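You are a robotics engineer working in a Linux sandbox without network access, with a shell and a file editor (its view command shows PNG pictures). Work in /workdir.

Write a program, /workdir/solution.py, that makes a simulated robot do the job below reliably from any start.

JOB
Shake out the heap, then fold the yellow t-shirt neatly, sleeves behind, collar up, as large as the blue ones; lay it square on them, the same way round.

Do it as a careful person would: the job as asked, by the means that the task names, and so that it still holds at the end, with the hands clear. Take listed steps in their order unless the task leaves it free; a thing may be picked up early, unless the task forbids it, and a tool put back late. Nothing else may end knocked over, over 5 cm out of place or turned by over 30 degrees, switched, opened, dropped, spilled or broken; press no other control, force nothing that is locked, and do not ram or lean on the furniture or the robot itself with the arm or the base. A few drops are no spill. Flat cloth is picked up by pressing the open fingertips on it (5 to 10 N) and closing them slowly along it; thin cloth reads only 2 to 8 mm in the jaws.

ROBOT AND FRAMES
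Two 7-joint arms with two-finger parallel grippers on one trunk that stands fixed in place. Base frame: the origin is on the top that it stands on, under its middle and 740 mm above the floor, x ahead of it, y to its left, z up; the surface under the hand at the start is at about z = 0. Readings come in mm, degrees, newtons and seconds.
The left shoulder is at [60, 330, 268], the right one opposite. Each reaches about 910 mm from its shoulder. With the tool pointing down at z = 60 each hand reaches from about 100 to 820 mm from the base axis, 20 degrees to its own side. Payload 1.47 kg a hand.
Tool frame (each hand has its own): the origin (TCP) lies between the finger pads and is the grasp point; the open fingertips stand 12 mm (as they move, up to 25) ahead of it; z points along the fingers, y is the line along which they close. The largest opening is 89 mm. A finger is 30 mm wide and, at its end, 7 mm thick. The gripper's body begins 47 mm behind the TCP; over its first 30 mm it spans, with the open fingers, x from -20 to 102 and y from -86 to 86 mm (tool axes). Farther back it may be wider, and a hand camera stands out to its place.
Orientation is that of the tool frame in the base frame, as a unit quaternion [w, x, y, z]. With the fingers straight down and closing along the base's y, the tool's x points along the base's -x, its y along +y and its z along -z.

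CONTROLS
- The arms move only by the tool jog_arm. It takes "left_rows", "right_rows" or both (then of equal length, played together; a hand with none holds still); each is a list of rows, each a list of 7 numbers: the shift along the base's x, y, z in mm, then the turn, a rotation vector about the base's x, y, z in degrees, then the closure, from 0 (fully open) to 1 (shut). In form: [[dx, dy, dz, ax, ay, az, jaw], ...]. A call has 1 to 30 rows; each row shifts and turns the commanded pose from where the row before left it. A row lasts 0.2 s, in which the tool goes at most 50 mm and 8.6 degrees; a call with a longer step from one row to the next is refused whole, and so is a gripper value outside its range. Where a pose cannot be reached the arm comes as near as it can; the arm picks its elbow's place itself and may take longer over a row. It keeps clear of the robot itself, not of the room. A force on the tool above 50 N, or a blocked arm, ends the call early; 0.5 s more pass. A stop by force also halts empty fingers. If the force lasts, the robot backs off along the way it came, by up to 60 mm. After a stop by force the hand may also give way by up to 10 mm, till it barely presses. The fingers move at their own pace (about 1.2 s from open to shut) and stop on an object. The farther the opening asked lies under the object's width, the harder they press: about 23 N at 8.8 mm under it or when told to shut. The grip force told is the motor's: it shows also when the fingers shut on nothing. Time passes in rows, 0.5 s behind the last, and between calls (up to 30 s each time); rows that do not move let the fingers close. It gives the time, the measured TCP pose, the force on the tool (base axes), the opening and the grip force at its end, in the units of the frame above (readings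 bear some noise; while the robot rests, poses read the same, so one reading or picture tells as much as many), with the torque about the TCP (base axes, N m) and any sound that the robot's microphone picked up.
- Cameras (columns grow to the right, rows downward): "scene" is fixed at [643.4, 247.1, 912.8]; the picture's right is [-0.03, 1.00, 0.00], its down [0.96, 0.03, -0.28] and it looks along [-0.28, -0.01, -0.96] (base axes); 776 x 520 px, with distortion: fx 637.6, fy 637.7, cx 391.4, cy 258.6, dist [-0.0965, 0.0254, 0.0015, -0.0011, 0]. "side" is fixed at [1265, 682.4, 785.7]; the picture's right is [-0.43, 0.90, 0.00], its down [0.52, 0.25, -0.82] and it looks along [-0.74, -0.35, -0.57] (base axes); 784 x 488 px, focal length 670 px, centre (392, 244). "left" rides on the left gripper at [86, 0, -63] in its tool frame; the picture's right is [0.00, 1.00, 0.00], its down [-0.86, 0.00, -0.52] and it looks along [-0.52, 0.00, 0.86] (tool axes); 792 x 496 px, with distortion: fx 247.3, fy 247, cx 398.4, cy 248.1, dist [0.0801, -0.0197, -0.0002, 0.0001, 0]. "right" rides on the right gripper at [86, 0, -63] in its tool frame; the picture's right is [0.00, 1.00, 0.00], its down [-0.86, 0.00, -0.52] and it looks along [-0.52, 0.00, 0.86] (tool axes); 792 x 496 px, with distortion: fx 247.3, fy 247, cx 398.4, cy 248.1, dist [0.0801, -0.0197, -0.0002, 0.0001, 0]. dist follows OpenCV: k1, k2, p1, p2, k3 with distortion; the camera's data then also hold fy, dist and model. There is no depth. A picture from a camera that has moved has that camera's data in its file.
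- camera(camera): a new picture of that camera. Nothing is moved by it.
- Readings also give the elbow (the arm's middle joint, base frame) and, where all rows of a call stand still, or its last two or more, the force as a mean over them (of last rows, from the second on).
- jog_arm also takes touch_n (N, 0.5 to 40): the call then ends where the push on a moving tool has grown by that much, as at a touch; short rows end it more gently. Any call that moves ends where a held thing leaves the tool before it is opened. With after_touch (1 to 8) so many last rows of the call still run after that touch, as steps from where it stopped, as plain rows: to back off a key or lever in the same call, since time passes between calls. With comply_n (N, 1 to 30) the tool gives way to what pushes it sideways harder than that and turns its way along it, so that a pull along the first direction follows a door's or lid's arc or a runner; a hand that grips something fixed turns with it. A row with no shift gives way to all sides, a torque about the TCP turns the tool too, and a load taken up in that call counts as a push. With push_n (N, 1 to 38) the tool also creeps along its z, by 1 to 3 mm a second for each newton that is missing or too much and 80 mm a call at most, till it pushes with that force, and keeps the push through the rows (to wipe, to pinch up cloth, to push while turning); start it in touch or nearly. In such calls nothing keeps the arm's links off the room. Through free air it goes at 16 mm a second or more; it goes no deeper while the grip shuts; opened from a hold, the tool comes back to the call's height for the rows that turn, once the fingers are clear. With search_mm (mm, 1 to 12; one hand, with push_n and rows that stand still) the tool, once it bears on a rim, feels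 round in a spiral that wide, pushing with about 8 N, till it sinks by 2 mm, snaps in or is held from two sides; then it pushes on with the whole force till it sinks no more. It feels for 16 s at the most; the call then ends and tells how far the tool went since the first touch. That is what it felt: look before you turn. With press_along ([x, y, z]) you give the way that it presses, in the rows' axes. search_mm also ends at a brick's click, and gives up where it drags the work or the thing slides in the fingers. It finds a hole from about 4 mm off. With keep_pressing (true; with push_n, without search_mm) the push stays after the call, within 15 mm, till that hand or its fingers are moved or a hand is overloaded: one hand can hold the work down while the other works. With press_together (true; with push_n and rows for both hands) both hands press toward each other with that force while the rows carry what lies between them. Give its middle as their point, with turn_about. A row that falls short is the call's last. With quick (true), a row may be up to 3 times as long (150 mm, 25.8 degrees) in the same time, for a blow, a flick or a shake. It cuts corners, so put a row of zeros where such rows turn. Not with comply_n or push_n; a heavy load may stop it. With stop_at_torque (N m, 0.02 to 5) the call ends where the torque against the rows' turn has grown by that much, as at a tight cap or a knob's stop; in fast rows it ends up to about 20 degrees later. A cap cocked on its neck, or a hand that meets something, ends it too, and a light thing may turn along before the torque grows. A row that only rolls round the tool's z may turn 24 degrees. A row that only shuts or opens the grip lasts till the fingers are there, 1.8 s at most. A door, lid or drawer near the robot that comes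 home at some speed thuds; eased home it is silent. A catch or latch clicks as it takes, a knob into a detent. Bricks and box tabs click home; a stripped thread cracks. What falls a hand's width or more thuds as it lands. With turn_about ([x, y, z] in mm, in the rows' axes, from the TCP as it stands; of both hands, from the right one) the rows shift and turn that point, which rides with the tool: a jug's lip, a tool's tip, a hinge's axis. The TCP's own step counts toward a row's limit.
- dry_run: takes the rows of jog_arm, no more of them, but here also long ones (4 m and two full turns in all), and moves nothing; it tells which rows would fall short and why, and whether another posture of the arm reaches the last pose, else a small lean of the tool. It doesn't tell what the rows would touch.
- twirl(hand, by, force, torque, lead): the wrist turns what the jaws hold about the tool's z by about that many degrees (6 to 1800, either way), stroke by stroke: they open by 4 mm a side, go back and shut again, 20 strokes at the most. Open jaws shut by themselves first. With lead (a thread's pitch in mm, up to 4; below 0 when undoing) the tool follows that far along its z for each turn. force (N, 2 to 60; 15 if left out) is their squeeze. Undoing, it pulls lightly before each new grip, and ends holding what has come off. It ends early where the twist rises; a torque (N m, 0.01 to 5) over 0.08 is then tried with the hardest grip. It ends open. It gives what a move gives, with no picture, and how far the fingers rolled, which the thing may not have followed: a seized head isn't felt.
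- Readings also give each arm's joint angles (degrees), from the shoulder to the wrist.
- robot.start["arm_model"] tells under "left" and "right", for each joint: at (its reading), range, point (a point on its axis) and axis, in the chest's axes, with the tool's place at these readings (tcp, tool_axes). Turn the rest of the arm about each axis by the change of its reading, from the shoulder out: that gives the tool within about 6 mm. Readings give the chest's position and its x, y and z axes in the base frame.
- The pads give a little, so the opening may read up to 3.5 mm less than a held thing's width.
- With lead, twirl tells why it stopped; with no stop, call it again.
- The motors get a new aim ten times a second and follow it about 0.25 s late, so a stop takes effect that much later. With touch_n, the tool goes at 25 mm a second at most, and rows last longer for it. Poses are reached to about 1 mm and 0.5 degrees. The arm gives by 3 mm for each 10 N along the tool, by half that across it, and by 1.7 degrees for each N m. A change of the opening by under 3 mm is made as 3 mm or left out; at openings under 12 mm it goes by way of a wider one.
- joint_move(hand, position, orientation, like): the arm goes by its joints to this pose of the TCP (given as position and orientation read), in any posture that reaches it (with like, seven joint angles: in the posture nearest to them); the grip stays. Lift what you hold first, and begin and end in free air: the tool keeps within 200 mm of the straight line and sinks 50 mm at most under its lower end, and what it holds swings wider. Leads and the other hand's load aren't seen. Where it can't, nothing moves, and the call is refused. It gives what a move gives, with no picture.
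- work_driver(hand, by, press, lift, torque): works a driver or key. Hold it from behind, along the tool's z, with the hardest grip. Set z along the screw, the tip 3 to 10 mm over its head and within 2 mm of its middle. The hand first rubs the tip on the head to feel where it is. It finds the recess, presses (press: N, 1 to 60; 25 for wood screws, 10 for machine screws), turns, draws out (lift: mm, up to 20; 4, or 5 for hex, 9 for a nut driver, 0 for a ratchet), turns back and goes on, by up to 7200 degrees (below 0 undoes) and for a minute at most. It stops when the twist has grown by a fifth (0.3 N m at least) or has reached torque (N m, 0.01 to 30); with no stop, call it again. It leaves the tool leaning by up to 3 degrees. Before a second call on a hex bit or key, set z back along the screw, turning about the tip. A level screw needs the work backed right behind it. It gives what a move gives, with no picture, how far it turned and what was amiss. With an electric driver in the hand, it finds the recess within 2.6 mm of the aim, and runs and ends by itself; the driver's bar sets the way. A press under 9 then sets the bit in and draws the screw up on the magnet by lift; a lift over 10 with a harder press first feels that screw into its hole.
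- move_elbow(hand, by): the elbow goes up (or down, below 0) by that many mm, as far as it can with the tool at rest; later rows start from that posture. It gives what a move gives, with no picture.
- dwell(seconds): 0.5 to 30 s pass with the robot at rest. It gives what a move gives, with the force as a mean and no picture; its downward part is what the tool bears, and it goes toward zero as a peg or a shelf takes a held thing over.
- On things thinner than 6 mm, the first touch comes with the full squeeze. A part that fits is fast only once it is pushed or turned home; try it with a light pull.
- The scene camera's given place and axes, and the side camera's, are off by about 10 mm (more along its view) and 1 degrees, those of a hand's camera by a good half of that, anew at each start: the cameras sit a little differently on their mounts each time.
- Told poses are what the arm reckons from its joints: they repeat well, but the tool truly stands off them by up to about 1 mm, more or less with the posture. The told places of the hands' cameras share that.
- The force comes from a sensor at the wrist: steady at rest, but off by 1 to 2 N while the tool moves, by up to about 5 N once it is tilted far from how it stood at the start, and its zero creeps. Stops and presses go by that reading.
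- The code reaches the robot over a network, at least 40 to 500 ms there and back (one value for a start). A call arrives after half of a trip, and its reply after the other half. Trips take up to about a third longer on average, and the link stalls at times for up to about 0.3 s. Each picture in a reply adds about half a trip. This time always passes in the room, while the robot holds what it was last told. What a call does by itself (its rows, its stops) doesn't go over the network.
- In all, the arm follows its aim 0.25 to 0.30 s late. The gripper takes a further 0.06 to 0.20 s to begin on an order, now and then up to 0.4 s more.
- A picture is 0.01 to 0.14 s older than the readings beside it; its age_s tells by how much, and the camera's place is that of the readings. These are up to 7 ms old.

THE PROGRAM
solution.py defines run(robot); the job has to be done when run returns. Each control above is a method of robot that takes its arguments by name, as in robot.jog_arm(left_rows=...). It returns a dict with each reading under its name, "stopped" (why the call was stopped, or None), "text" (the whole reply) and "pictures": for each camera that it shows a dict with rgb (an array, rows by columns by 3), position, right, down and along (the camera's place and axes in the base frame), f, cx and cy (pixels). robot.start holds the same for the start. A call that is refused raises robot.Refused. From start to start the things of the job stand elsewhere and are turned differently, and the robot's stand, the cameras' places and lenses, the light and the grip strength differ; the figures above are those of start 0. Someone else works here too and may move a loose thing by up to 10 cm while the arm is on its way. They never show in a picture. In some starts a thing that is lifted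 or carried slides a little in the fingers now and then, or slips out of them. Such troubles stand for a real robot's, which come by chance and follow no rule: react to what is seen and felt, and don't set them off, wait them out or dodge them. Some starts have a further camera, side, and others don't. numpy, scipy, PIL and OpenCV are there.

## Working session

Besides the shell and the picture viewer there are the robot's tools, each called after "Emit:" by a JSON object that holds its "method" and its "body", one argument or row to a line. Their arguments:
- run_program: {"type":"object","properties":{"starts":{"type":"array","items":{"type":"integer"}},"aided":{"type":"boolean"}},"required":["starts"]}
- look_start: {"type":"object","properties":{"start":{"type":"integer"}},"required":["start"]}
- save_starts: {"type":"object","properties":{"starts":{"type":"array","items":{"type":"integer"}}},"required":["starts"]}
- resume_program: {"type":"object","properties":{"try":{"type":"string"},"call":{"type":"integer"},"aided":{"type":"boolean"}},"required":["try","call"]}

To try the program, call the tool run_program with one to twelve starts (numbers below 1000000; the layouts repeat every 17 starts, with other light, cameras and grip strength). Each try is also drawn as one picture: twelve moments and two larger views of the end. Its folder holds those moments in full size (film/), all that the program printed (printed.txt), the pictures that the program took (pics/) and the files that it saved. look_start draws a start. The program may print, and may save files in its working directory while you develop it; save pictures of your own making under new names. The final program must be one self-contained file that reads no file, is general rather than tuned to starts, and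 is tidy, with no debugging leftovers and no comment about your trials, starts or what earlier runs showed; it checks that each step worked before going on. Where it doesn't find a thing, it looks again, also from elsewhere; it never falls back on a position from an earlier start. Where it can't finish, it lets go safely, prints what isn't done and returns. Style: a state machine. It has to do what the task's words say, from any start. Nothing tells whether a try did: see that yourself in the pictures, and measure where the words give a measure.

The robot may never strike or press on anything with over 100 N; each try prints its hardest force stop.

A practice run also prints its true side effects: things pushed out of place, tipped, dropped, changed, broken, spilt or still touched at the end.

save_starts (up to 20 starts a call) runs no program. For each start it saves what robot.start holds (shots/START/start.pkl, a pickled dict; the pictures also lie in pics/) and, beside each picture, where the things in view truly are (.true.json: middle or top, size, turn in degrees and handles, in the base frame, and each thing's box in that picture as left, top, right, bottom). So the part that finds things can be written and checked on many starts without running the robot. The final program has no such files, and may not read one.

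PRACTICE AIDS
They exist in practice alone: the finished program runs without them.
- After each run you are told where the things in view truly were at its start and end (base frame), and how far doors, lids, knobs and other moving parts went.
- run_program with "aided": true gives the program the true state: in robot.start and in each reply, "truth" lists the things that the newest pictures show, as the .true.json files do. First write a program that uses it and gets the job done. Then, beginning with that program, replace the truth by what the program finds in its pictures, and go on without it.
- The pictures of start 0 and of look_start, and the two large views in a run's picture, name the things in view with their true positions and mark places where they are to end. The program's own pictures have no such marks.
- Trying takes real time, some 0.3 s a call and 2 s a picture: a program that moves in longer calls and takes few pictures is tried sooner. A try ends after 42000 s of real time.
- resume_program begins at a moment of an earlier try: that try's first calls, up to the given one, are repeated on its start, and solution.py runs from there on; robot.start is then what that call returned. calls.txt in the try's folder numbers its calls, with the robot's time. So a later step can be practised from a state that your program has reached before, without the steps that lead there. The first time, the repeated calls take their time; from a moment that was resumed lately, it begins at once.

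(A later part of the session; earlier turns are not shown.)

View /workdir/runs/031_start111/film.png

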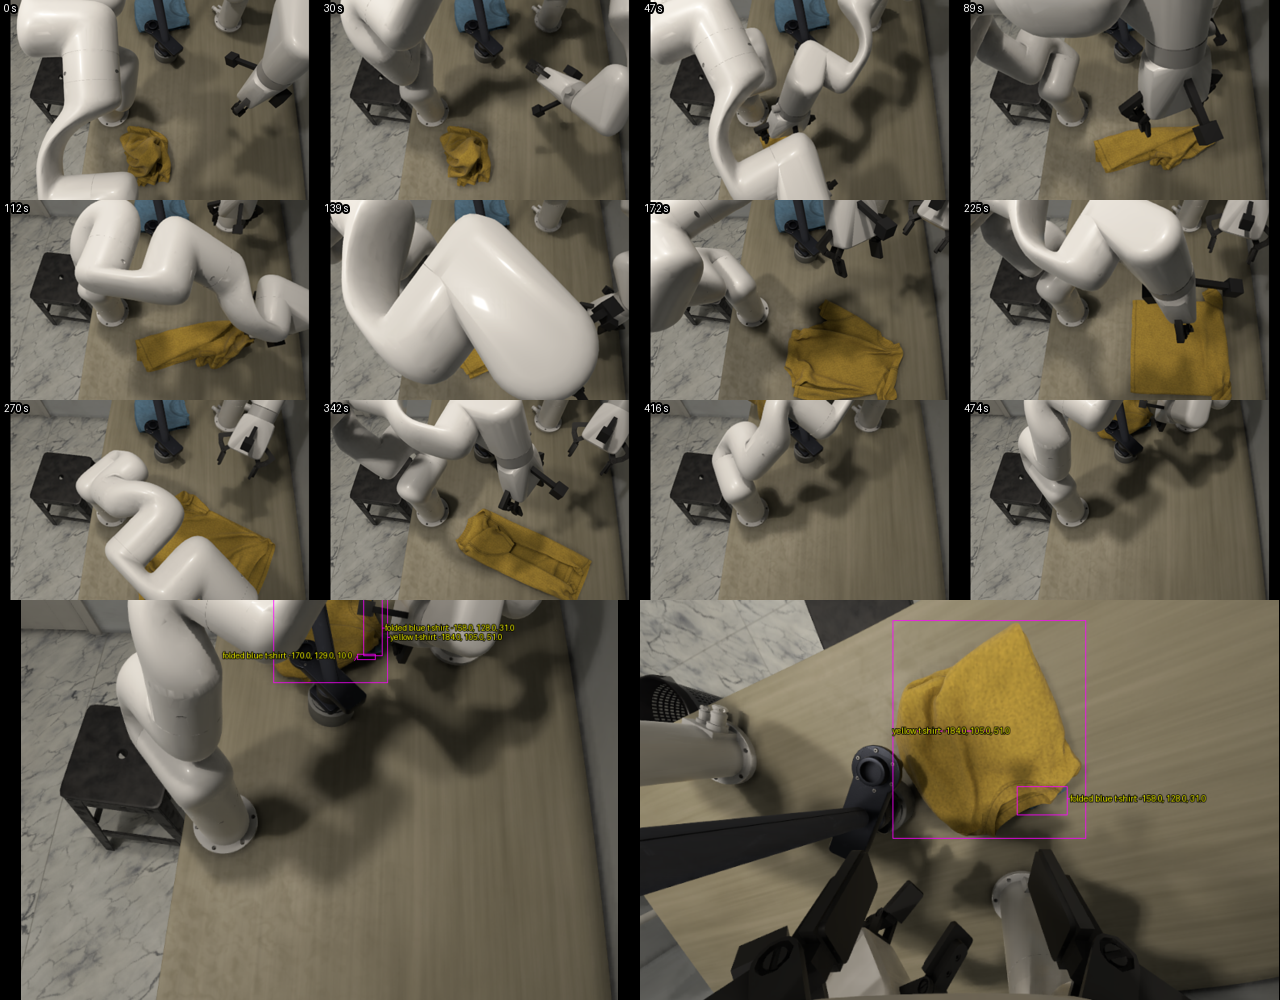

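```bash
cd /workdir; wc -l src/*.py; cat src/a_geom.py src/b_arm.py
```

```text
   182 src/a_geom.py
   449 src/b_arm.py
   157 src/c_body.py
   341 src/d_sight.py
   408 src/e_moves.py
   517 src/f_plans.py
   196 src/g_eyes.py
   137 src/h_holds.py
   236 src/i_job.py
   155 src/z_weights.py
  2778 total
import base64
import collections
import contextlib
import functools
import itertools
import re
from enum import Enum

import cv2
import numpy as np
from scipy import ndimage as ndi
from scipy.optimize import least_squares
from scipy.spatial.transform import Rotation

HANDS = ("left", "right")
UP = np.array([0.0, 0.0, 1.0])
CORNERS = np.array([(-1, -1), (1, -1), (1, 1), (-1, 1)])


class Trouble(Exception):
    """A step did not work; the state machine looks again and goes on from what it sees."""


class Slip(Trouble):
    """The cloth has left a hand."""


class NoWay(Trouble):
    """The arms cannot do a step where the shirt lies."""


class Unfinished(Exception):
    """The job cannot be finished."""


# ---------------------------------------------------------------- geometry

def other(hand):
    return "left" if hand == "right" else "right"


def by_cost(option):
    return option[0]


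def first_of(options):
    """The first option that there is, or None."""
    return next(filter(None, options), None)


def norm(v):
    return np.linalg.norm(v, axis=-1)


def unit(v):
    v = np.asarray(v, float)
    return v / np.maximum(norm(v), 1e-9)[..., None]


def heading(degrees):
    """The level unit vector at this angle from the base's x."""
    a = np.radians(degrees)
    return np.stack([np.cos(a), np.sin(a), 0 * a], -1)


def bearing(v):
    return np.degrees(np.arctan2(v[..., 1], v[..., 0]))


def wrap(degrees):
    return (degrees + 180) % 360 - 180


def at_height(p, z):
    return np.array([p[0], p[1], z], float)


def spin(rotvec):
    """Rotation matrices of rotation vectors (radians)."""
    rotvec = np.asarray(rotvec, float)
    return Rotation.from_rotvec(rotvec.reshape(-1, 3)).as_matrix().reshape(rotvec.shape + (3,))


def turn_between(a, b):
    """The rotation vectors that take frames a to frames b."""
    m = b @ np.swapaxes(a, -1, -2)
    return Rotation.from_matrix(m.reshape(-1, 3, 3)).as_rotvec().reshape(m.shape[:-1])


def tool_down(yaw, lean=0.0, toward=0.0):
    """Fingers down with the tool's x at this yaw, then leant so that they point toward a bearing."""
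    x = heading(yaw)
    frame = np.stack([x, np.cross(-UP, x), 0 * x - UP], -1)
    return spin(np.radians(lean)[..., None] * np.cross(-UP, heading(toward))) @ frame


def segment_distance(p, a, b):
    a, b = np.asarray(a, float), np.asarray(b, float)
    t = np.clip((p - a) @ (b - a) / max((b - a) @ (b - a), 1e-9), 0, 1)
    return norm(p - a - t[..., None] * (b - a))


class Frame:
    """Level axes of a shirt: up points to its collar, side to the right of that. May stand for many at once."""

    def __init__(self, origin, angle):
        self.origin, self.angle = np.asarray(origin, float) * [1, 1, 0], angle
        self.up, self.side = heading(angle), heading(angle - 90)

    def __getitem__(self, index):
        return Frame(self.origin[index], self.angle[index])

    def at(self, local):
        """The places of points given as (side, up)."""
        local = np.asarray(local, float)
        origin = self.origin if local.ndim == 1 else self.origin[..., None, :]
        return origin + local @ np.stack([self.side, self.up], -2)

    def local(self, points):
        offset = points - self.origin
        return np.stack([(offset * self.side).sum(-1), (offset * self.up).sum(-1)], -1)


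class Box(Frame):
    """A folded shirt or a pile of them, with its origin in the middle; the size is width and length."""

    def __init__(self, origin, angle, size, height=0.0):
        super().__init__(origin, angle)
        self.size, self.height = np.array(size, float), height

    def __getitem__(self, index):
        return Box(self.origin[index], self.angle[index], self.size, self.height)

    def facing(self, angle):
        """The same rectangle, with that one of its four edges up which is nearest to the angle."""
        quarters = round(wrap(angle - self.angle) / 90)
        return Box(self.origin, self.angle + 90 * quarters, np.roll(self.size, quarters), self.height)

    def toward(self, goal, share):
        """Where it is after a share of the arc to the goal, turning evenly about one point."""
        turn, chord = wrap(goal.angle - self.angle), goal.origin - self.origin
        length = norm(chord) * share * np.sinc(share * turn / 360) / np.sinc(turn / 360)
        shift = length[..., None] * heading(bearing(chord) + (share - 1) * turn / 2)
        return Box(self.origin + shift, self.angle + share * turn, self.size)

    def outside(self, points):
        beyond = np.abs(self.local(points)) - self.size / 2
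        return norm(np.maximum(beyond, 0)) + np.minimum(beyond.max(-1), 0)

    def corners(self, margin=0.0):
        return self.at(CORNERS * (self.size / 2 + margin))


class View:
    """A picture with its camera's data."""

    def __init__(self, picture):
        self.rgb = picture["rgb"]
        self.position = np.array(picture["position"], float)
        self.axes = np.array([picture["right"], picture["down"], picture["along"]], float)
        self.lens = np.array([[picture["f"], 0, picture["cx"]],
                              [0, picture.get("fy", picture["f"]), picture["cy"]], [0, 0, 1.0]])
        self.dist = np.array(picture.get("dist", np.zeros(5)), float)

    def pixels(self, local):
        """Pixels of points given in the camera's axes; far outside the picture where not in view."""
        z = np.maximum(local[..., 2], 1e-3)
        x, y = local[..., 0] / z, local[..., 1] / z
        r2 = np.minimum(x * x + y * y, 100)
        (fx, _, cx), (_, fy, cy) = self.lens[:2]
        k1, k2, p1, p2, k3 = self.dist
        gain = 1 + r2 * (k1 + r2 * (k2 + r2 * k3))
        u = fx * (x * gain + 2 * p1 * x * y + p2 * (r2 + 2 * x * x)) + cx
        v = fy * (y * gain + p1 * (r2 + 2 * y * y) + 2 * p2 * x * y) + cy
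        ahead = (local[..., 2] > 1) & (r2 < 1.1 * (cx * cx + cy * cy) / fx ** 2 + 0.1)
        return np.where(ahead[..., None], np.stack([u, v], -1), -999).astype(np.float32)

    def project(self, points):
        return self.pixels((points - self.position) @ self.axes.T)

    def holds(self, pixels):
        return ((pixels > 2) & (pixels < np.array(self.rgb.shape[1::-1]) - 3)).all(-1)


# ---------------------------------------------------------------- the arms and the room

# Spheres round the right arm standing upright: link, place from the shoulder, radius. The left is its mirror image.
LINK_SPHERES = np.array([
    (0, 0, 0, -225, 54), (0, 0, 0, -150, 46), (0, 0, 0, -70, 46), (0, 0, 15, 0, 50),
    (1, 0, 75, 0, 52), (1, 0, 80, 65, 50), (1, 0, 65, 135, 52), (1, 0, 0, 155, 48),
    (2, 10, 0, 225, 48), (2, 52, 15, 293, 48), (2, 52, -30, 293, 48),
    (3, 52, -80, 293, 48), (3, 15, -80, 345, 48), (3, -25, -60, 390, 48), (3, -25, 0, 400, 47),
    (4, -25, 0, 470, 44), (4, -25, -50, 555, 40), (4, -25, -55, 635, 42),
    (5, -25, 0, 635, 45), (5, -101, 0, 625, 48), (5, -101, 0, 700, 46)], float)
# A hand's place is that of its shut fingertips, this far ahead of the TCP.
TIP = 25.0
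# Spheres round the gripper and its camera, in tool axes from the fingertips.
TOOL_SPHERES = np.array([(0, 0, -155, 52), (0, 0, -110, 48), (0, 52, -73, 30), (0, -52, -73, 30),
                         (86, 0, -88, 24), (-45, 0, -115, 25), (0, 0, -35, 22)], float)
RADII = np.r_[LINK_SPHERES[:, 4], TOOL_SPHERES[:, 3]]
SHOULDER, WRIST, GRIPPER = 8, 17, len(LINK_SPHERES)   # where these parts end or begin among the spheres
FLOOR_GRACE = np.r_[[999] * SHOULDER, [12] * (GRIPPER - SHOULDER), 12, 12, 32, 32, 12, 12, 999]
POLE = [((0, 0, 0), (0, 0, 60), 50), ((45, 0, 100), (-100, 0, 100), 32),
        ((-5, 0, 120), (-160, 0, 780), 24), ((-110, -25, 825), (-110, 25, 825), 75)]
STRAIGHT_ELBOW = 26.0
ROOMY = 40.0        # a gap that leaves room to spare
OWN_MARGIN = 12.0   # the controller keeps a hand farther from its own column than it must
TUCKED = np.array([0, -42, 0, 156, 0, 66, 0])     # joint angles with the arm drawn in
TABLE_LENGTH, TABLE_DEPTH = 1446.0, 816.0
SHELF_DEPTH, SHELF_HEIGHT, SHELF_MARGIN, WALL_MARGIN = 300.0, 678.0, 30.0, 20.0


class Arm:
    """Kinematics of one arm, for many postures at once (radians)."""

    def __init__(self, model, chest, mirrored):
        self.at = np.radians(model["at"])
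        self.limits = np.radians(model["range"])
        self.points = np.array(model["point"]) + chest
        self.axes = unit(model["axis"])
        self.base = at_height(self.points[0], 0)
        self.tool = Rotation.from_matrix(np.array(model["tool_axes"]).T).as_matrix()
        self.tip = np.array(model["tcp"]) + chest + TIP * self.tool[:, 2]
        self.cross = np.array([np.cross(np.eye(3), a) for a in self.axes])
        self.cross2 = self.cross @ self.cross
        turns, shifts = self.chain(np.zeros((1, 7)))
        link = LINK_SPHERES[:, 0].astype(int)
        upright = self.points[0] + LINK_SPHERES[:, 1:4] * [1, -1 if mirrored else 1, 1]
        self.link = np.r_[link, np.full(len(TOOL_SPHERES), 6)]
        self.centres = np.r_[np.einsum("sab,sa->sb", turns[0, link], upright - shifts[0, link]),
                             self.tip + TOOL_SPHERES[:, :3] @ self.tool.T]

    def chain(self, q):
        d = (q - self.at)[..., None, None]
        turns = np.eye(3) + np.sin(d) * self.cross + (1 - np.cos(d)) * self.cross2
        shifts = self.points[..., None] - turns @ self.points[..., None]
        for j in range(1, 7):
            shifts[:, j] = shifts[:, j - 1] + turns[:, j - 1] @ shifts[:, j]
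            turns[:, j] = turns[:, j - 1] @ turns[:, j]
        return turns, shifts[..., 0]

    def pose(self, q):
        turns, shifts = self.chain(q)
        return turns[:, 6] @ self.tip + shifts[:, 6], turns[:, 6] @ self.tool

    def spheres(self, q):
        turns, shifts = self.chain(q)
        return np.einsum("nsab,sb->nsa", turns[:, self.link], self.centres) + shifts[:, self.link]

    def plainness(self, q):
        """Above 0 where a joint move can be trusted to end in the posture: the wrist is well ahead of the first axis."""
        wrist = self.spheres(q)[:, WRIST + 1] - self.base
        return np.minimum(200 * (q[:, 1] + 1), (wrist * heading(np.degrees(q[:, 0] * self.axes[0, 2]))).sum(1) - 110)

    def plain(self, q):
        return self.plainness(q) > 0

    def confine(self, room):
        """An arm that stands too near a wall to turn past it keeps to the side that it is on."""
        q = np.tile(np.radians(TUCKED), (70, 1))
        q[:, 0] = np.linspace(*self.limits[0], len(q))
        gaps = (room.from_walls(self.spheres(q)) - RADII).min(1)
        if gaps.min() < -50:
            self.limits[0, int(q[gaps.argmin(), 0] > self.at[0])] = q[gaps.argmin(), 0]

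    def follow(self, q, position, frame, steps):
        """Go toward tool poses with the least joint motion, as the arm's controller does. Also gives the miss."""
        for _ in range(steps):
            turns, shifts = self.chain(q)
            tip = turns[:, 6] @ self.tip + shifts[:, 6]
            axes = (turns @ self.axes[..., None])[..., 0]
            levers = tip[:, None] - (turns @ self.points[..., None])[..., 0] - shifts
            jacobian = np.concatenate([np.cross(axes, levers), 200 * axes], 2)
            m = frame @ np.swapaxes(turns[:, 6] @ self.tool, 1, 2)
            twist = np.stack([m[:, 2, 1] - m[:, 1, 2], m[:, 0, 2] - m[:, 2, 0], m[:, 1, 0] - m[:, 0, 1]], 1) / 2
            angle = np.arctan2(norm(twist), (np.einsum("nii->n", m) - 1) / 2)
            error = np.c_[position - tip, 200 * unit(twist) * angle[:, None]]
            gram = np.swapaxes(jacobian, 1, 2) @ jacobian + 30 * np.eye(6)
            dq = (jacobian @ np.linalg.solve(gram, error[..., None]))[..., 0]
            dq *= np.minimum(1, 0.5 / np.maximum(np.abs(dq).max(1), 1e-9))[:, None]
            q = np.clip(q + dq, self.limits[:, 0], self.limits[:, 1])
        return q, norm(error)

    def postures(self, position, frame, swivel):
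        """An elbow-up posture for each tool pose, with the elbow swung out by about so much. Also gives the miss."""
        wrist = position - 272 * frame[:, :, 2] - self.points[0]
        around = np.arctan2(wrist[:, 1], wrist[:, 0])
        reach = np.clip(norm(wrist) - 50, 120, 620)
        hand = self.axes[0, 2]
        q = np.zeros((len(position), 7))
        q[:, 2] = swivel
        q[:, 0] = hand * around - 0.7 * q[:, 2]
        q[:, 0] -= 2 * np.pi * np.round((q[:, 0] - self.limits[0].mean()) / (2 * np.pi))
        q[:, 3] = 0.4 + np.arccos((reach ** 2 - 298 ** 2 - 351 ** 2) / (2 * 298 * 351))
        q[:, 1] = np.arctan2(norm(wrist[:, :2]), wrist[:, 2]) - 0.5 * q[:, 3]
        q[:, 5] = np.pi - q[:, 1] - q[:, 3]
        twist = turn_between(self.pose(q)[1], frame)
        q[:, 6] = -hand * twist[:, 2]
        return self.follow(np.clip(q, self.limits[:, 0], self.limits[:, 1]), position, frame, 14)


class Room:
    """The table, with a wall and shelves along one side, a wall at one end and a fan off the other."""

    def __init__(self, angle, end, wall):
        self.pile = None
        self.place(angle, end, wall)

    def place(self, angle, end, wall):
        self.axes = np.array([heading(angle), heading(angle + 90), UP])   # to the free end, to the wall, up
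        self.end, self.wall = end, wall
        self.table = Box([end - TABLE_LENGTH / 2, wall - TABLE_DEPTH / 2, 0] @ self.axes, angle, (TABLE_DEPTH, TABLE_LENGTH))

    def on_table(self, points):
        """How far inside the table's outline the points lie."""
        u, v = points @ self.axes[0] - self.end, points @ self.axes[1] - self.wall
        return np.minimum(np.minimum(-u, u + TABLE_LENGTH), np.minimum(-v, v + TABLE_DEPTH))

    def from_walls(self, points):
        return np.minimum(self.wall - points @ self.axes[1], points @ self.axes[0] - self.end + TABLE_LENGTH)

    def ground(self, points, overhang=0.0):
        """The height at which cloth would lie at these points: it drapes down from the pile, or from so far beyond it."""
        if self.pile is None:
            return 0 * points[..., 0]
        return self.pile.height * np.clip(0.8 - (self.pile.outside(points) - overhang) / 50, 0, 1)

    def gaps(self, centres):
        """The gap between each sphere of an arm and the nearest fixed thing."""
        u, v, z = np.moveaxis(centres @ self.axes.T - [self.end, self.wall, 0], -1, 0)
        beside, below = np.maximum(-SHELF_DEPTH - v, 0), np.maximum(SHELF_HEIGHT - z, 0)
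        shelf = np.sqrt(beside ** 2 + below ** 2 + np.maximum(u - 10, 0) ** 2)
        along = np.maximum(np.minimum(np.abs(u + 215), np.abs(u + TABLE_LENGTH - 215)) - 25, 0)
        bracket = np.sqrt(along ** 2 + np.maximum(-255 - v, 0) ** 2 + np.maximum(SHELF_HEIGHT - 25 - z, 0) ** 2)
        fan = np.sqrt((u - 470) ** 2 + (v + 420) ** 2 + (z - 250) ** 2) - 260
< truncated lines 348-402 >
...   def clearance(self, hand, q, others=None):
        return self.gaps(self.arms[hand].spheres(q), others).min(-1)

    def faults(self, hand, q, miss, gaps):
        """What is amiss in each posture: 0 where there is room to spare, over 3 where it will not do."""
        limits = self.arms[hand].limits
        spare = np.degrees(np.minimum(q - limits[:, 0], limits[:, 1] - q))
        spare[..., 3] = np.minimum(spare[..., 3], (np.degrees(q[..., 3]) - STRAIGHT_ELBOW) / 2)
        return np.maximum(np.concatenate([(ROOMY - gaps) / 9, (10 - spare) / 2.5, miss[..., None] / 3 - 1], -1), 0)

    def strain(self, hand, q, miss, others=None):
        """Under 1 for a posture with room to spare, over 10 for one that will not do."""
        return self.faults(hand, q, miss, self.gaps(self.arms[hand].spheres(q), others)).max(-1) ** 2

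    def tucked(self, hand):
        """A posture with the arm drawn in and turned to where it has room."""
        q = np.radians(TUCKED + self.rng.normal(size=(12, 7)) * [50, 5, 5, 4, 5, 10, 30])
        return q[(self.clearance(hand, q, self.columns[other(hand)]) + 99 * self.arms[hand].plain(q)).argmax()]

    def route(self, hand, start, goal, others, floor):
        """Postures that lead from start to goal by straight joint moves, the hand staying above floor.
        Among the postures tried on the way are some with the arm tucked in, to turn past the pole."""
        arm = self.arms[hand]
        ends = np.array([start, goal])
        at_ends = self.clearance(hand, ends, others)
        floor = min(floor, arm.pose(ends)[0][:, 2].min() - 15)

        def roomy(q):
            """Only near a tight start or goal may the arm be as tight as there."""
            least = (at_ends - 3 + 25 * np.abs(q[:, None] - ends).max(2)).min(1)
            return self.clearance(hand, q, others) > np.minimum(least, 25)

        def free(a, b):
            q = (a[:, None] + np.linspace(0, 1, 22)[:, None] * (b - a)[:, None]).reshape(-1, 7)
            ok = roomy(q) & (arm.pose(q)[0][:, 2] > floor)
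            return ok.reshape(len(a), -1).all(1)

        if free(ends[:1], ends[1:])[0]:
            return [goal]
        trees = [[[start]], [[goal]]]
        for attempt in range(14):
            mix = self.rng.uniform(-0.1, 1.1, size=(150, 7))
            via = start + mix * (goal - start) + self.rng.normal(size=(150, 7)) * (0.2 + 0.06 * attempt)
            if attempt:
                via[:60, 1:6] = np.radians(TUCKED[1:6] + self.rng.normal(size=(60, 5)) * [12, 12, 9, 15, 20])
                via[:30, 0] = ends[np.arange(30) % 2, 0] + 0.15 * self.rng.normal(size=30)
            via = np.clip(via, arm.limits[:, 0] + 0.1, arm.limits[:, 1] - 0.1)
            via = via[roomy(via) & arm.plain(via)]
            if not len(via):
                continue
            links = []
            for tree in trees:
                tips = np.array([branch[-1] for branch in tree])
                nearest = np.abs(via[:, None] - tips).max(2).argmin(1)
                links.append((nearest, free(tips[nearest], via)))
            both = np.flatnonzero(links[0][1] & links[1][1])
            if len(both):
                paths = [trees[0][links[0][0][i]] + [via[i]] + trees[1][links[1][0][i]][::-1] for i in both]
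                path = min(paths, key=lambda path: np.abs(np.diff(path, axis=0)).max(1).sum())
                short = [start]
                while len(path) > 1:
                    reached = free(np.tile(path[0], (len(path) - 1, 1)), np.array(path[1:]))
                    path = path[1 + max(np.flatnonzero(reached), default=0):]
                    short.append(path[0])
                return short[1:]
            for tree, (nearest, ok) in zip(trees, links):
                tree += [tree[nearest[i]] + [via[i]] for i in np.flatnonzero(ok)[:25]]
        return None


class Key:
    """A key point of a hand's path. The tool points down at a yaw and leans along a level vector, in degrees.
    The planner may add as much turn about the tool's x (roll), y (pitch) and z (swing) as given, and may shift
    the hands together along x, y and z and turn them about their middle by as much as they may roam.
    A key that leaves no turn open gets what the key before it gets."""

    def __init__(self, position, yaw, loose=(0, 0, 0), lean=0 * UP, roam=(0, 0, 0, 0)):
        self.position, self.yaw = np.array(position, float), float(yaw)
        self.loose, self.lean, self.roam = loose, lean, roam

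    def frame(self):
        return tool_down(self.yaw, norm(self.lean), bearing(self.lean))


def between_keys(places, frames, stages):
    """Poses part of the way from key to key: stage 2.5 is midway between keys 2 and 3."""
    key = np.minimum(np.asarray(stages).astype(int), places.shape[-2] - 2)
    share = (stages - key)[..., None]
    turn = turn_between(frames[..., key, :, :], frames[..., key + 1, :, :])
    return ((1 - share) * places[..., key, :] + share * places[..., key + 1, :], spin(share * turn) @ frames[..., key, :, :])


class Course:
    """The way of one hand or both along their keys. What the keys leave open is settled by numbers from -1 to 1:
    for each hand the swivel of its elbow at the start and its turns at each key, then the roaming at each key."""

    def __init__(self, planner, keys):
        self.planner, self.hands = planner, list(keys)
        self.places, self.yaws, self.loose, self.wanted = (
            {hand: np.array([part(key) for key in keys[hand]], float) for hand in keys}
            for part in (lambda key: key.position, lambda key: key.yaw, lambda key: key.loose, Key.frame))
        self.roam = np.array([key.roam for key in keys[self.hands[0]]], float)
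        self.count = count = len(self.roam)
        self.leads = np.maximum.accumulate(np.arange(count) * self.loose[self.hands[0]].any(1))
        self.play = np.concatenate([np.r_[1, self.loose[hand].ravel()] for hand in keys] + [self.roam.ravel()])
        self.owners = np.r_[np.tile(np.r_[0, np.repeat(range(count), 3)], len(keys)), np.repeat(range(count), 4)]
        index = np.arange(len(self.play))
        self.numbers = {hand: np.r_[index[k * (1 + 3 * count):][:1 + 3 * count], index[-4 * count:]] for k, hand in enumerate(keys)}
        legs = np.max([np.maximum(norm(np.diff(self.places[hand], axis=0)) / 70, np.abs(np.diff(self.yaws[hand])) / 20)
                       for hand in keys], 0)
        self.stages = np.r_[0, np.concatenate([key + np.linspace(0, 1, int(leg) + 2)[1:] for key, leg in enumerate(legs)])]
        self.begun = None       # the arms' postures at the first of the stages, once they are on their way
        self.grips = self.settled = self.postures = self.strain = self.cost = None

    def key_poses(self, hand, numbers):
        turns = (numbers[:, 1:1 + 3 * self.count].reshape(-1, self.count, 3) * self.loose[hand])[:, self.leads]
        roams = (numbers[:, -4 * self.count:].reshape(-1, self.count, 4) * self.roam)[:, self.leads]
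        axes = np.radians(turns[..., None, :]) * tool_down(self.yaws[hand])
        both = spin(np.radians(roams[..., 3:]) * UP)
        frames = both @ spin(axes[..., 2]) @ spin(axes[..., 0] + axes[..., 1]) @ self.wanted[hand]
        middle = np.mean(list(self.places.values()), 0)
        places = middle + roams[..., :3] + (both @ (self.places[hand] - middle)[..., None])[..., 0]
        return places + sag(frames, 0.0)[..., None] * UP, frames

    def poses(self, stage):
        """Each hand's place and frame at a key, or part of the way on to the next."""
        keys = {hand: self.key_poses(hand, self.settled[None, self.numbers[hand]]) for hand in self.hands}
        return {hand: between_keys(places[0], frames[0], np.float64(stage)) for hand, (places, frames) in keys.items()}

    def widen(self, change, first=0):
        """Move the hands' keys from the first on apart by so much."""
        line = unit((self.places["left"] - self.places["right"]) * [1, 1, 0])
        line[:first] = 0
        self.places = {hand: self.places[hand] + side * change / 2 * line for hand, side in zip(HANDS, (1, -1))}

    def correct(self, shifts, keys):
        """Shift so many of each hand's keys. The later ones only follow the change of the span."""
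        if len(shifts) == 2:
            self.widen((shifts["left"] - shifts["right"]) @ unit(self.places["left"][1] - self.places["right"][1]), keys)
        for hand, shift in shifts.items():
            self.places[hand][:keys] += shift

    def track(self, hand, numbers):
        """One arm's postures, spheres and faults at all stages, and what else is not to its liking."""
        planner, arm = self.planner, self.planner.arms[hand]
        places, frames = self.key_poses(hand, numbers)
        if self.begun:
            q, miss = np.tile(self.begun[hand], (len(numbers), 1)), np.zeros(len(numbers))
            places[:, int(self.stages[0])], frames[:, int(self.stages[0])] = arm.pose(q)
        else:
            q, miss = arm.postures(places[:, 0], frames[:, 0], 1.3 * numbers[:, 0])
            miss = np.maximum(miss, 13 - 0.4 * arm.plainness(q))
        places, frames = between_keys(places, frames, self.stages)
        steps = [(q, miss)]
        for stage in range(1, len(self.stages)):
            steps.append(arm.follow(steps[-1][0], places[:, stage], frames[:, stage], 3))
        q, miss = (np.stack(part, 1) for part in zip(*steps))
        centres = arm.spheres(q.reshape(-1, 7)).reshape(*miss.shape, -1, 3)
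        miss[:, 1:] += 40 * np.maximum.accumulate(np.abs(np.diff(winding(centres))) > np.pi, 1)
        gaps = planner.gaps(centres, planner.columns[other(hand)] if len(self.hands) == 1 else None)
        angles = np.degrees(q)
        # The controller is hard to foretell with the elbow shut or swung far out, or with the wrist straight.
        unsure = np.maximum(np.c_[angles[..., 3] - 145, np.abs(angles[..., 2]) - 75, 50 - 2 * np.abs(angles[..., 5])], 0) / 20
        dislikes = np.c_[unsure, 0.8 * np.diff(q, axis=1).reshape(len(q), -1), 0.5 * numbers]
        return q, centres, planner.faults(hand, q, miss, gaps).reshape(len(q), -1), dislikes

    def judge(self, settings):
        """For many settings of the numbers: the residuals of each arm and of the pair, the strain and the postures."""
        faults, dislikes, postures, centres = {}, {}, {}, {}
        for hand in self.hands:
            numbers, back = np.unique(settings[:, self.numbers[hand]], axis=0, return_inverse=True)
            postures[hand], centres[hand], faults[hand], dislikes[hand] = (part[back.ravel()] for part in self.track(hand, numbers))
        if len(self.hands) == 2:
            left, right = centres["left"], centres["right"]
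            cloth = left[..., -1:, :2] + np.linspace(0, 1, 6)[:, None] * (right - left)[..., -1:, :2]
            gaps = np.concatenate([sphere_gaps(left, RADII, right, RADII),
                                   sphere_gaps(cloth, -20, self.planner.posts[:, :2], self.planner.posts[:, 2])], -1)
            faults["pair"] = np.maximum(ROOMY - gaps, 0).reshape(len(gaps), -1) / 9
        residuals = {part: np.c_[0.6 * amiss ** 1.5, dislikes.get(part, amiss[:, :0])] for part, amiss in faults.items()}
        return residuals, np.max([amiss.max(1) for amiss in faults.values()], 0) ** 2, postures

    def choose(self, settings):
        """Keep the best of these settings."""
        residuals, strains, postures = self.judge(settings)
        costs = sum((part ** 2).sum(1) for part in residuals.values())
        best = costs.argmin()
        self.settled, self.strain, self.cost = settings[best], strains[best], costs[best]
        self.postures = {hand: postures[hand][best] for hand in self.hands}

    def draft(self, count=64):
        """Settle the numbers roughly: draw some round an easy lean, and pair the best of each hand.
        Those of earlier courses are tried too."""
        rng, settings = self.planner.rng, np.zeros((count, len(self.play)))
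        for hand in self.hands:
            away, loose = self.places[hand] - self.planner.arms[hand].base, np.maximum(self.loose[hand], 1)
            easy = np.einsum("kab,ka->kb", tool_down(self.yaws[hand]), easy_lean(away)[:, None] * heading(bearing(away) - 90))
            drift = (0.85 * rng.normal(size=(count, 1, 3)) + 0.35 * rng.normal(size=(count, self.count, 3))) * np.linspace(0, 1.5, count)[:, None, None]
            turns = np.clip(easy / loose, -1, 1) + 0.5 * drift * np.minimum(loose, 50) / loose
            settings[:, self.numbers[hand][:1 + turns[0].size]] = np.c_[0.45 * rng.normal(size=count), turns.reshape(count, -1)]
        settings = np.clip(settings, -1, 1) * (self.play > 0)
        residuals, pairs = self.judge(settings)[0], np.zeros((7 ** len(self.hands), len(self.play)))
        for hand, ranks in zip(self.hands, np.indices([7] * len(self.hands))):
            best = np.argsort((residuals[hand] ** 2).sum(1))[ranks.ravel()]
            pairs[:, self.numbers[hand]] = settings[best][:, self.numbers[hand]]
        self.choose(np.array([*pairs, *self.planner.known[len(self.play)][-12:]]) * (self.play > 0))
        return self

    def polish(self, rounds=14):
        """Improve the numbers by damped least squares."""
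        nudges = 0.02 * np.eye(len(self.play))[self.play > 0]
        for done in range(rounds):
            cost, now = self.cost, self.settled
            residuals = np.concatenate(list(self.judge(np.r_[[now], now + nudges])[0].values()), 1)
            slopes = residuals[1:] - residuals[0]
            pull = -slopes @ residuals[0]
            free = np.sign(pull) * now[self.play > 0] < 1
            gram = slopes[free] @ slopes[free].T
            steps = [np.linalg.solve(gram + damping * np.eye(len(gram)), pull[free]) @ nudges[free]
                     for damping in 2e-5 * max(cost, 10) * 4.0 ** np.arange(-1, 6)]
            self.choose(np.clip(now + np.r_[[0 * now], steps], -1, 1))
            if self.cost > cost - max(0.04 * cost, 0.4) or (self.strain > 14 and self.cost * (self.cost / cost) ** (rounds - done) > 600):
                break
        return self

    def prove(self):
        """Tells whether the course also holds between its stages."""
        self.stages = np.interp(np.arange(2 * len(self.stages) - 1) / 2, np.arange(len(self.stages)), self.stages)
        planned, cost = self.strain, self.cost
        self.choose(self.settled[None])
        if self.strain > max(planned + 1.5, 5):
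            self.polish(4)
        self.cost = cost + 2 * (self.strain - planned)
        return self.strain < 10

    def go_on(self, key, postures):
        """Reckon the rest of the way anew from the arms' true postures at a key. Tells whether it can be done."""
        self.begun, self.stages, self.play = postures, self.stages[self.stages >= key], self.play * (self.owners > key)
        planned = self.strain
        self.choose(self.settled[None])
        if self.strain > max(planned + 1.5, 5):
            self.polish(5)
        return self.strain < 14
```

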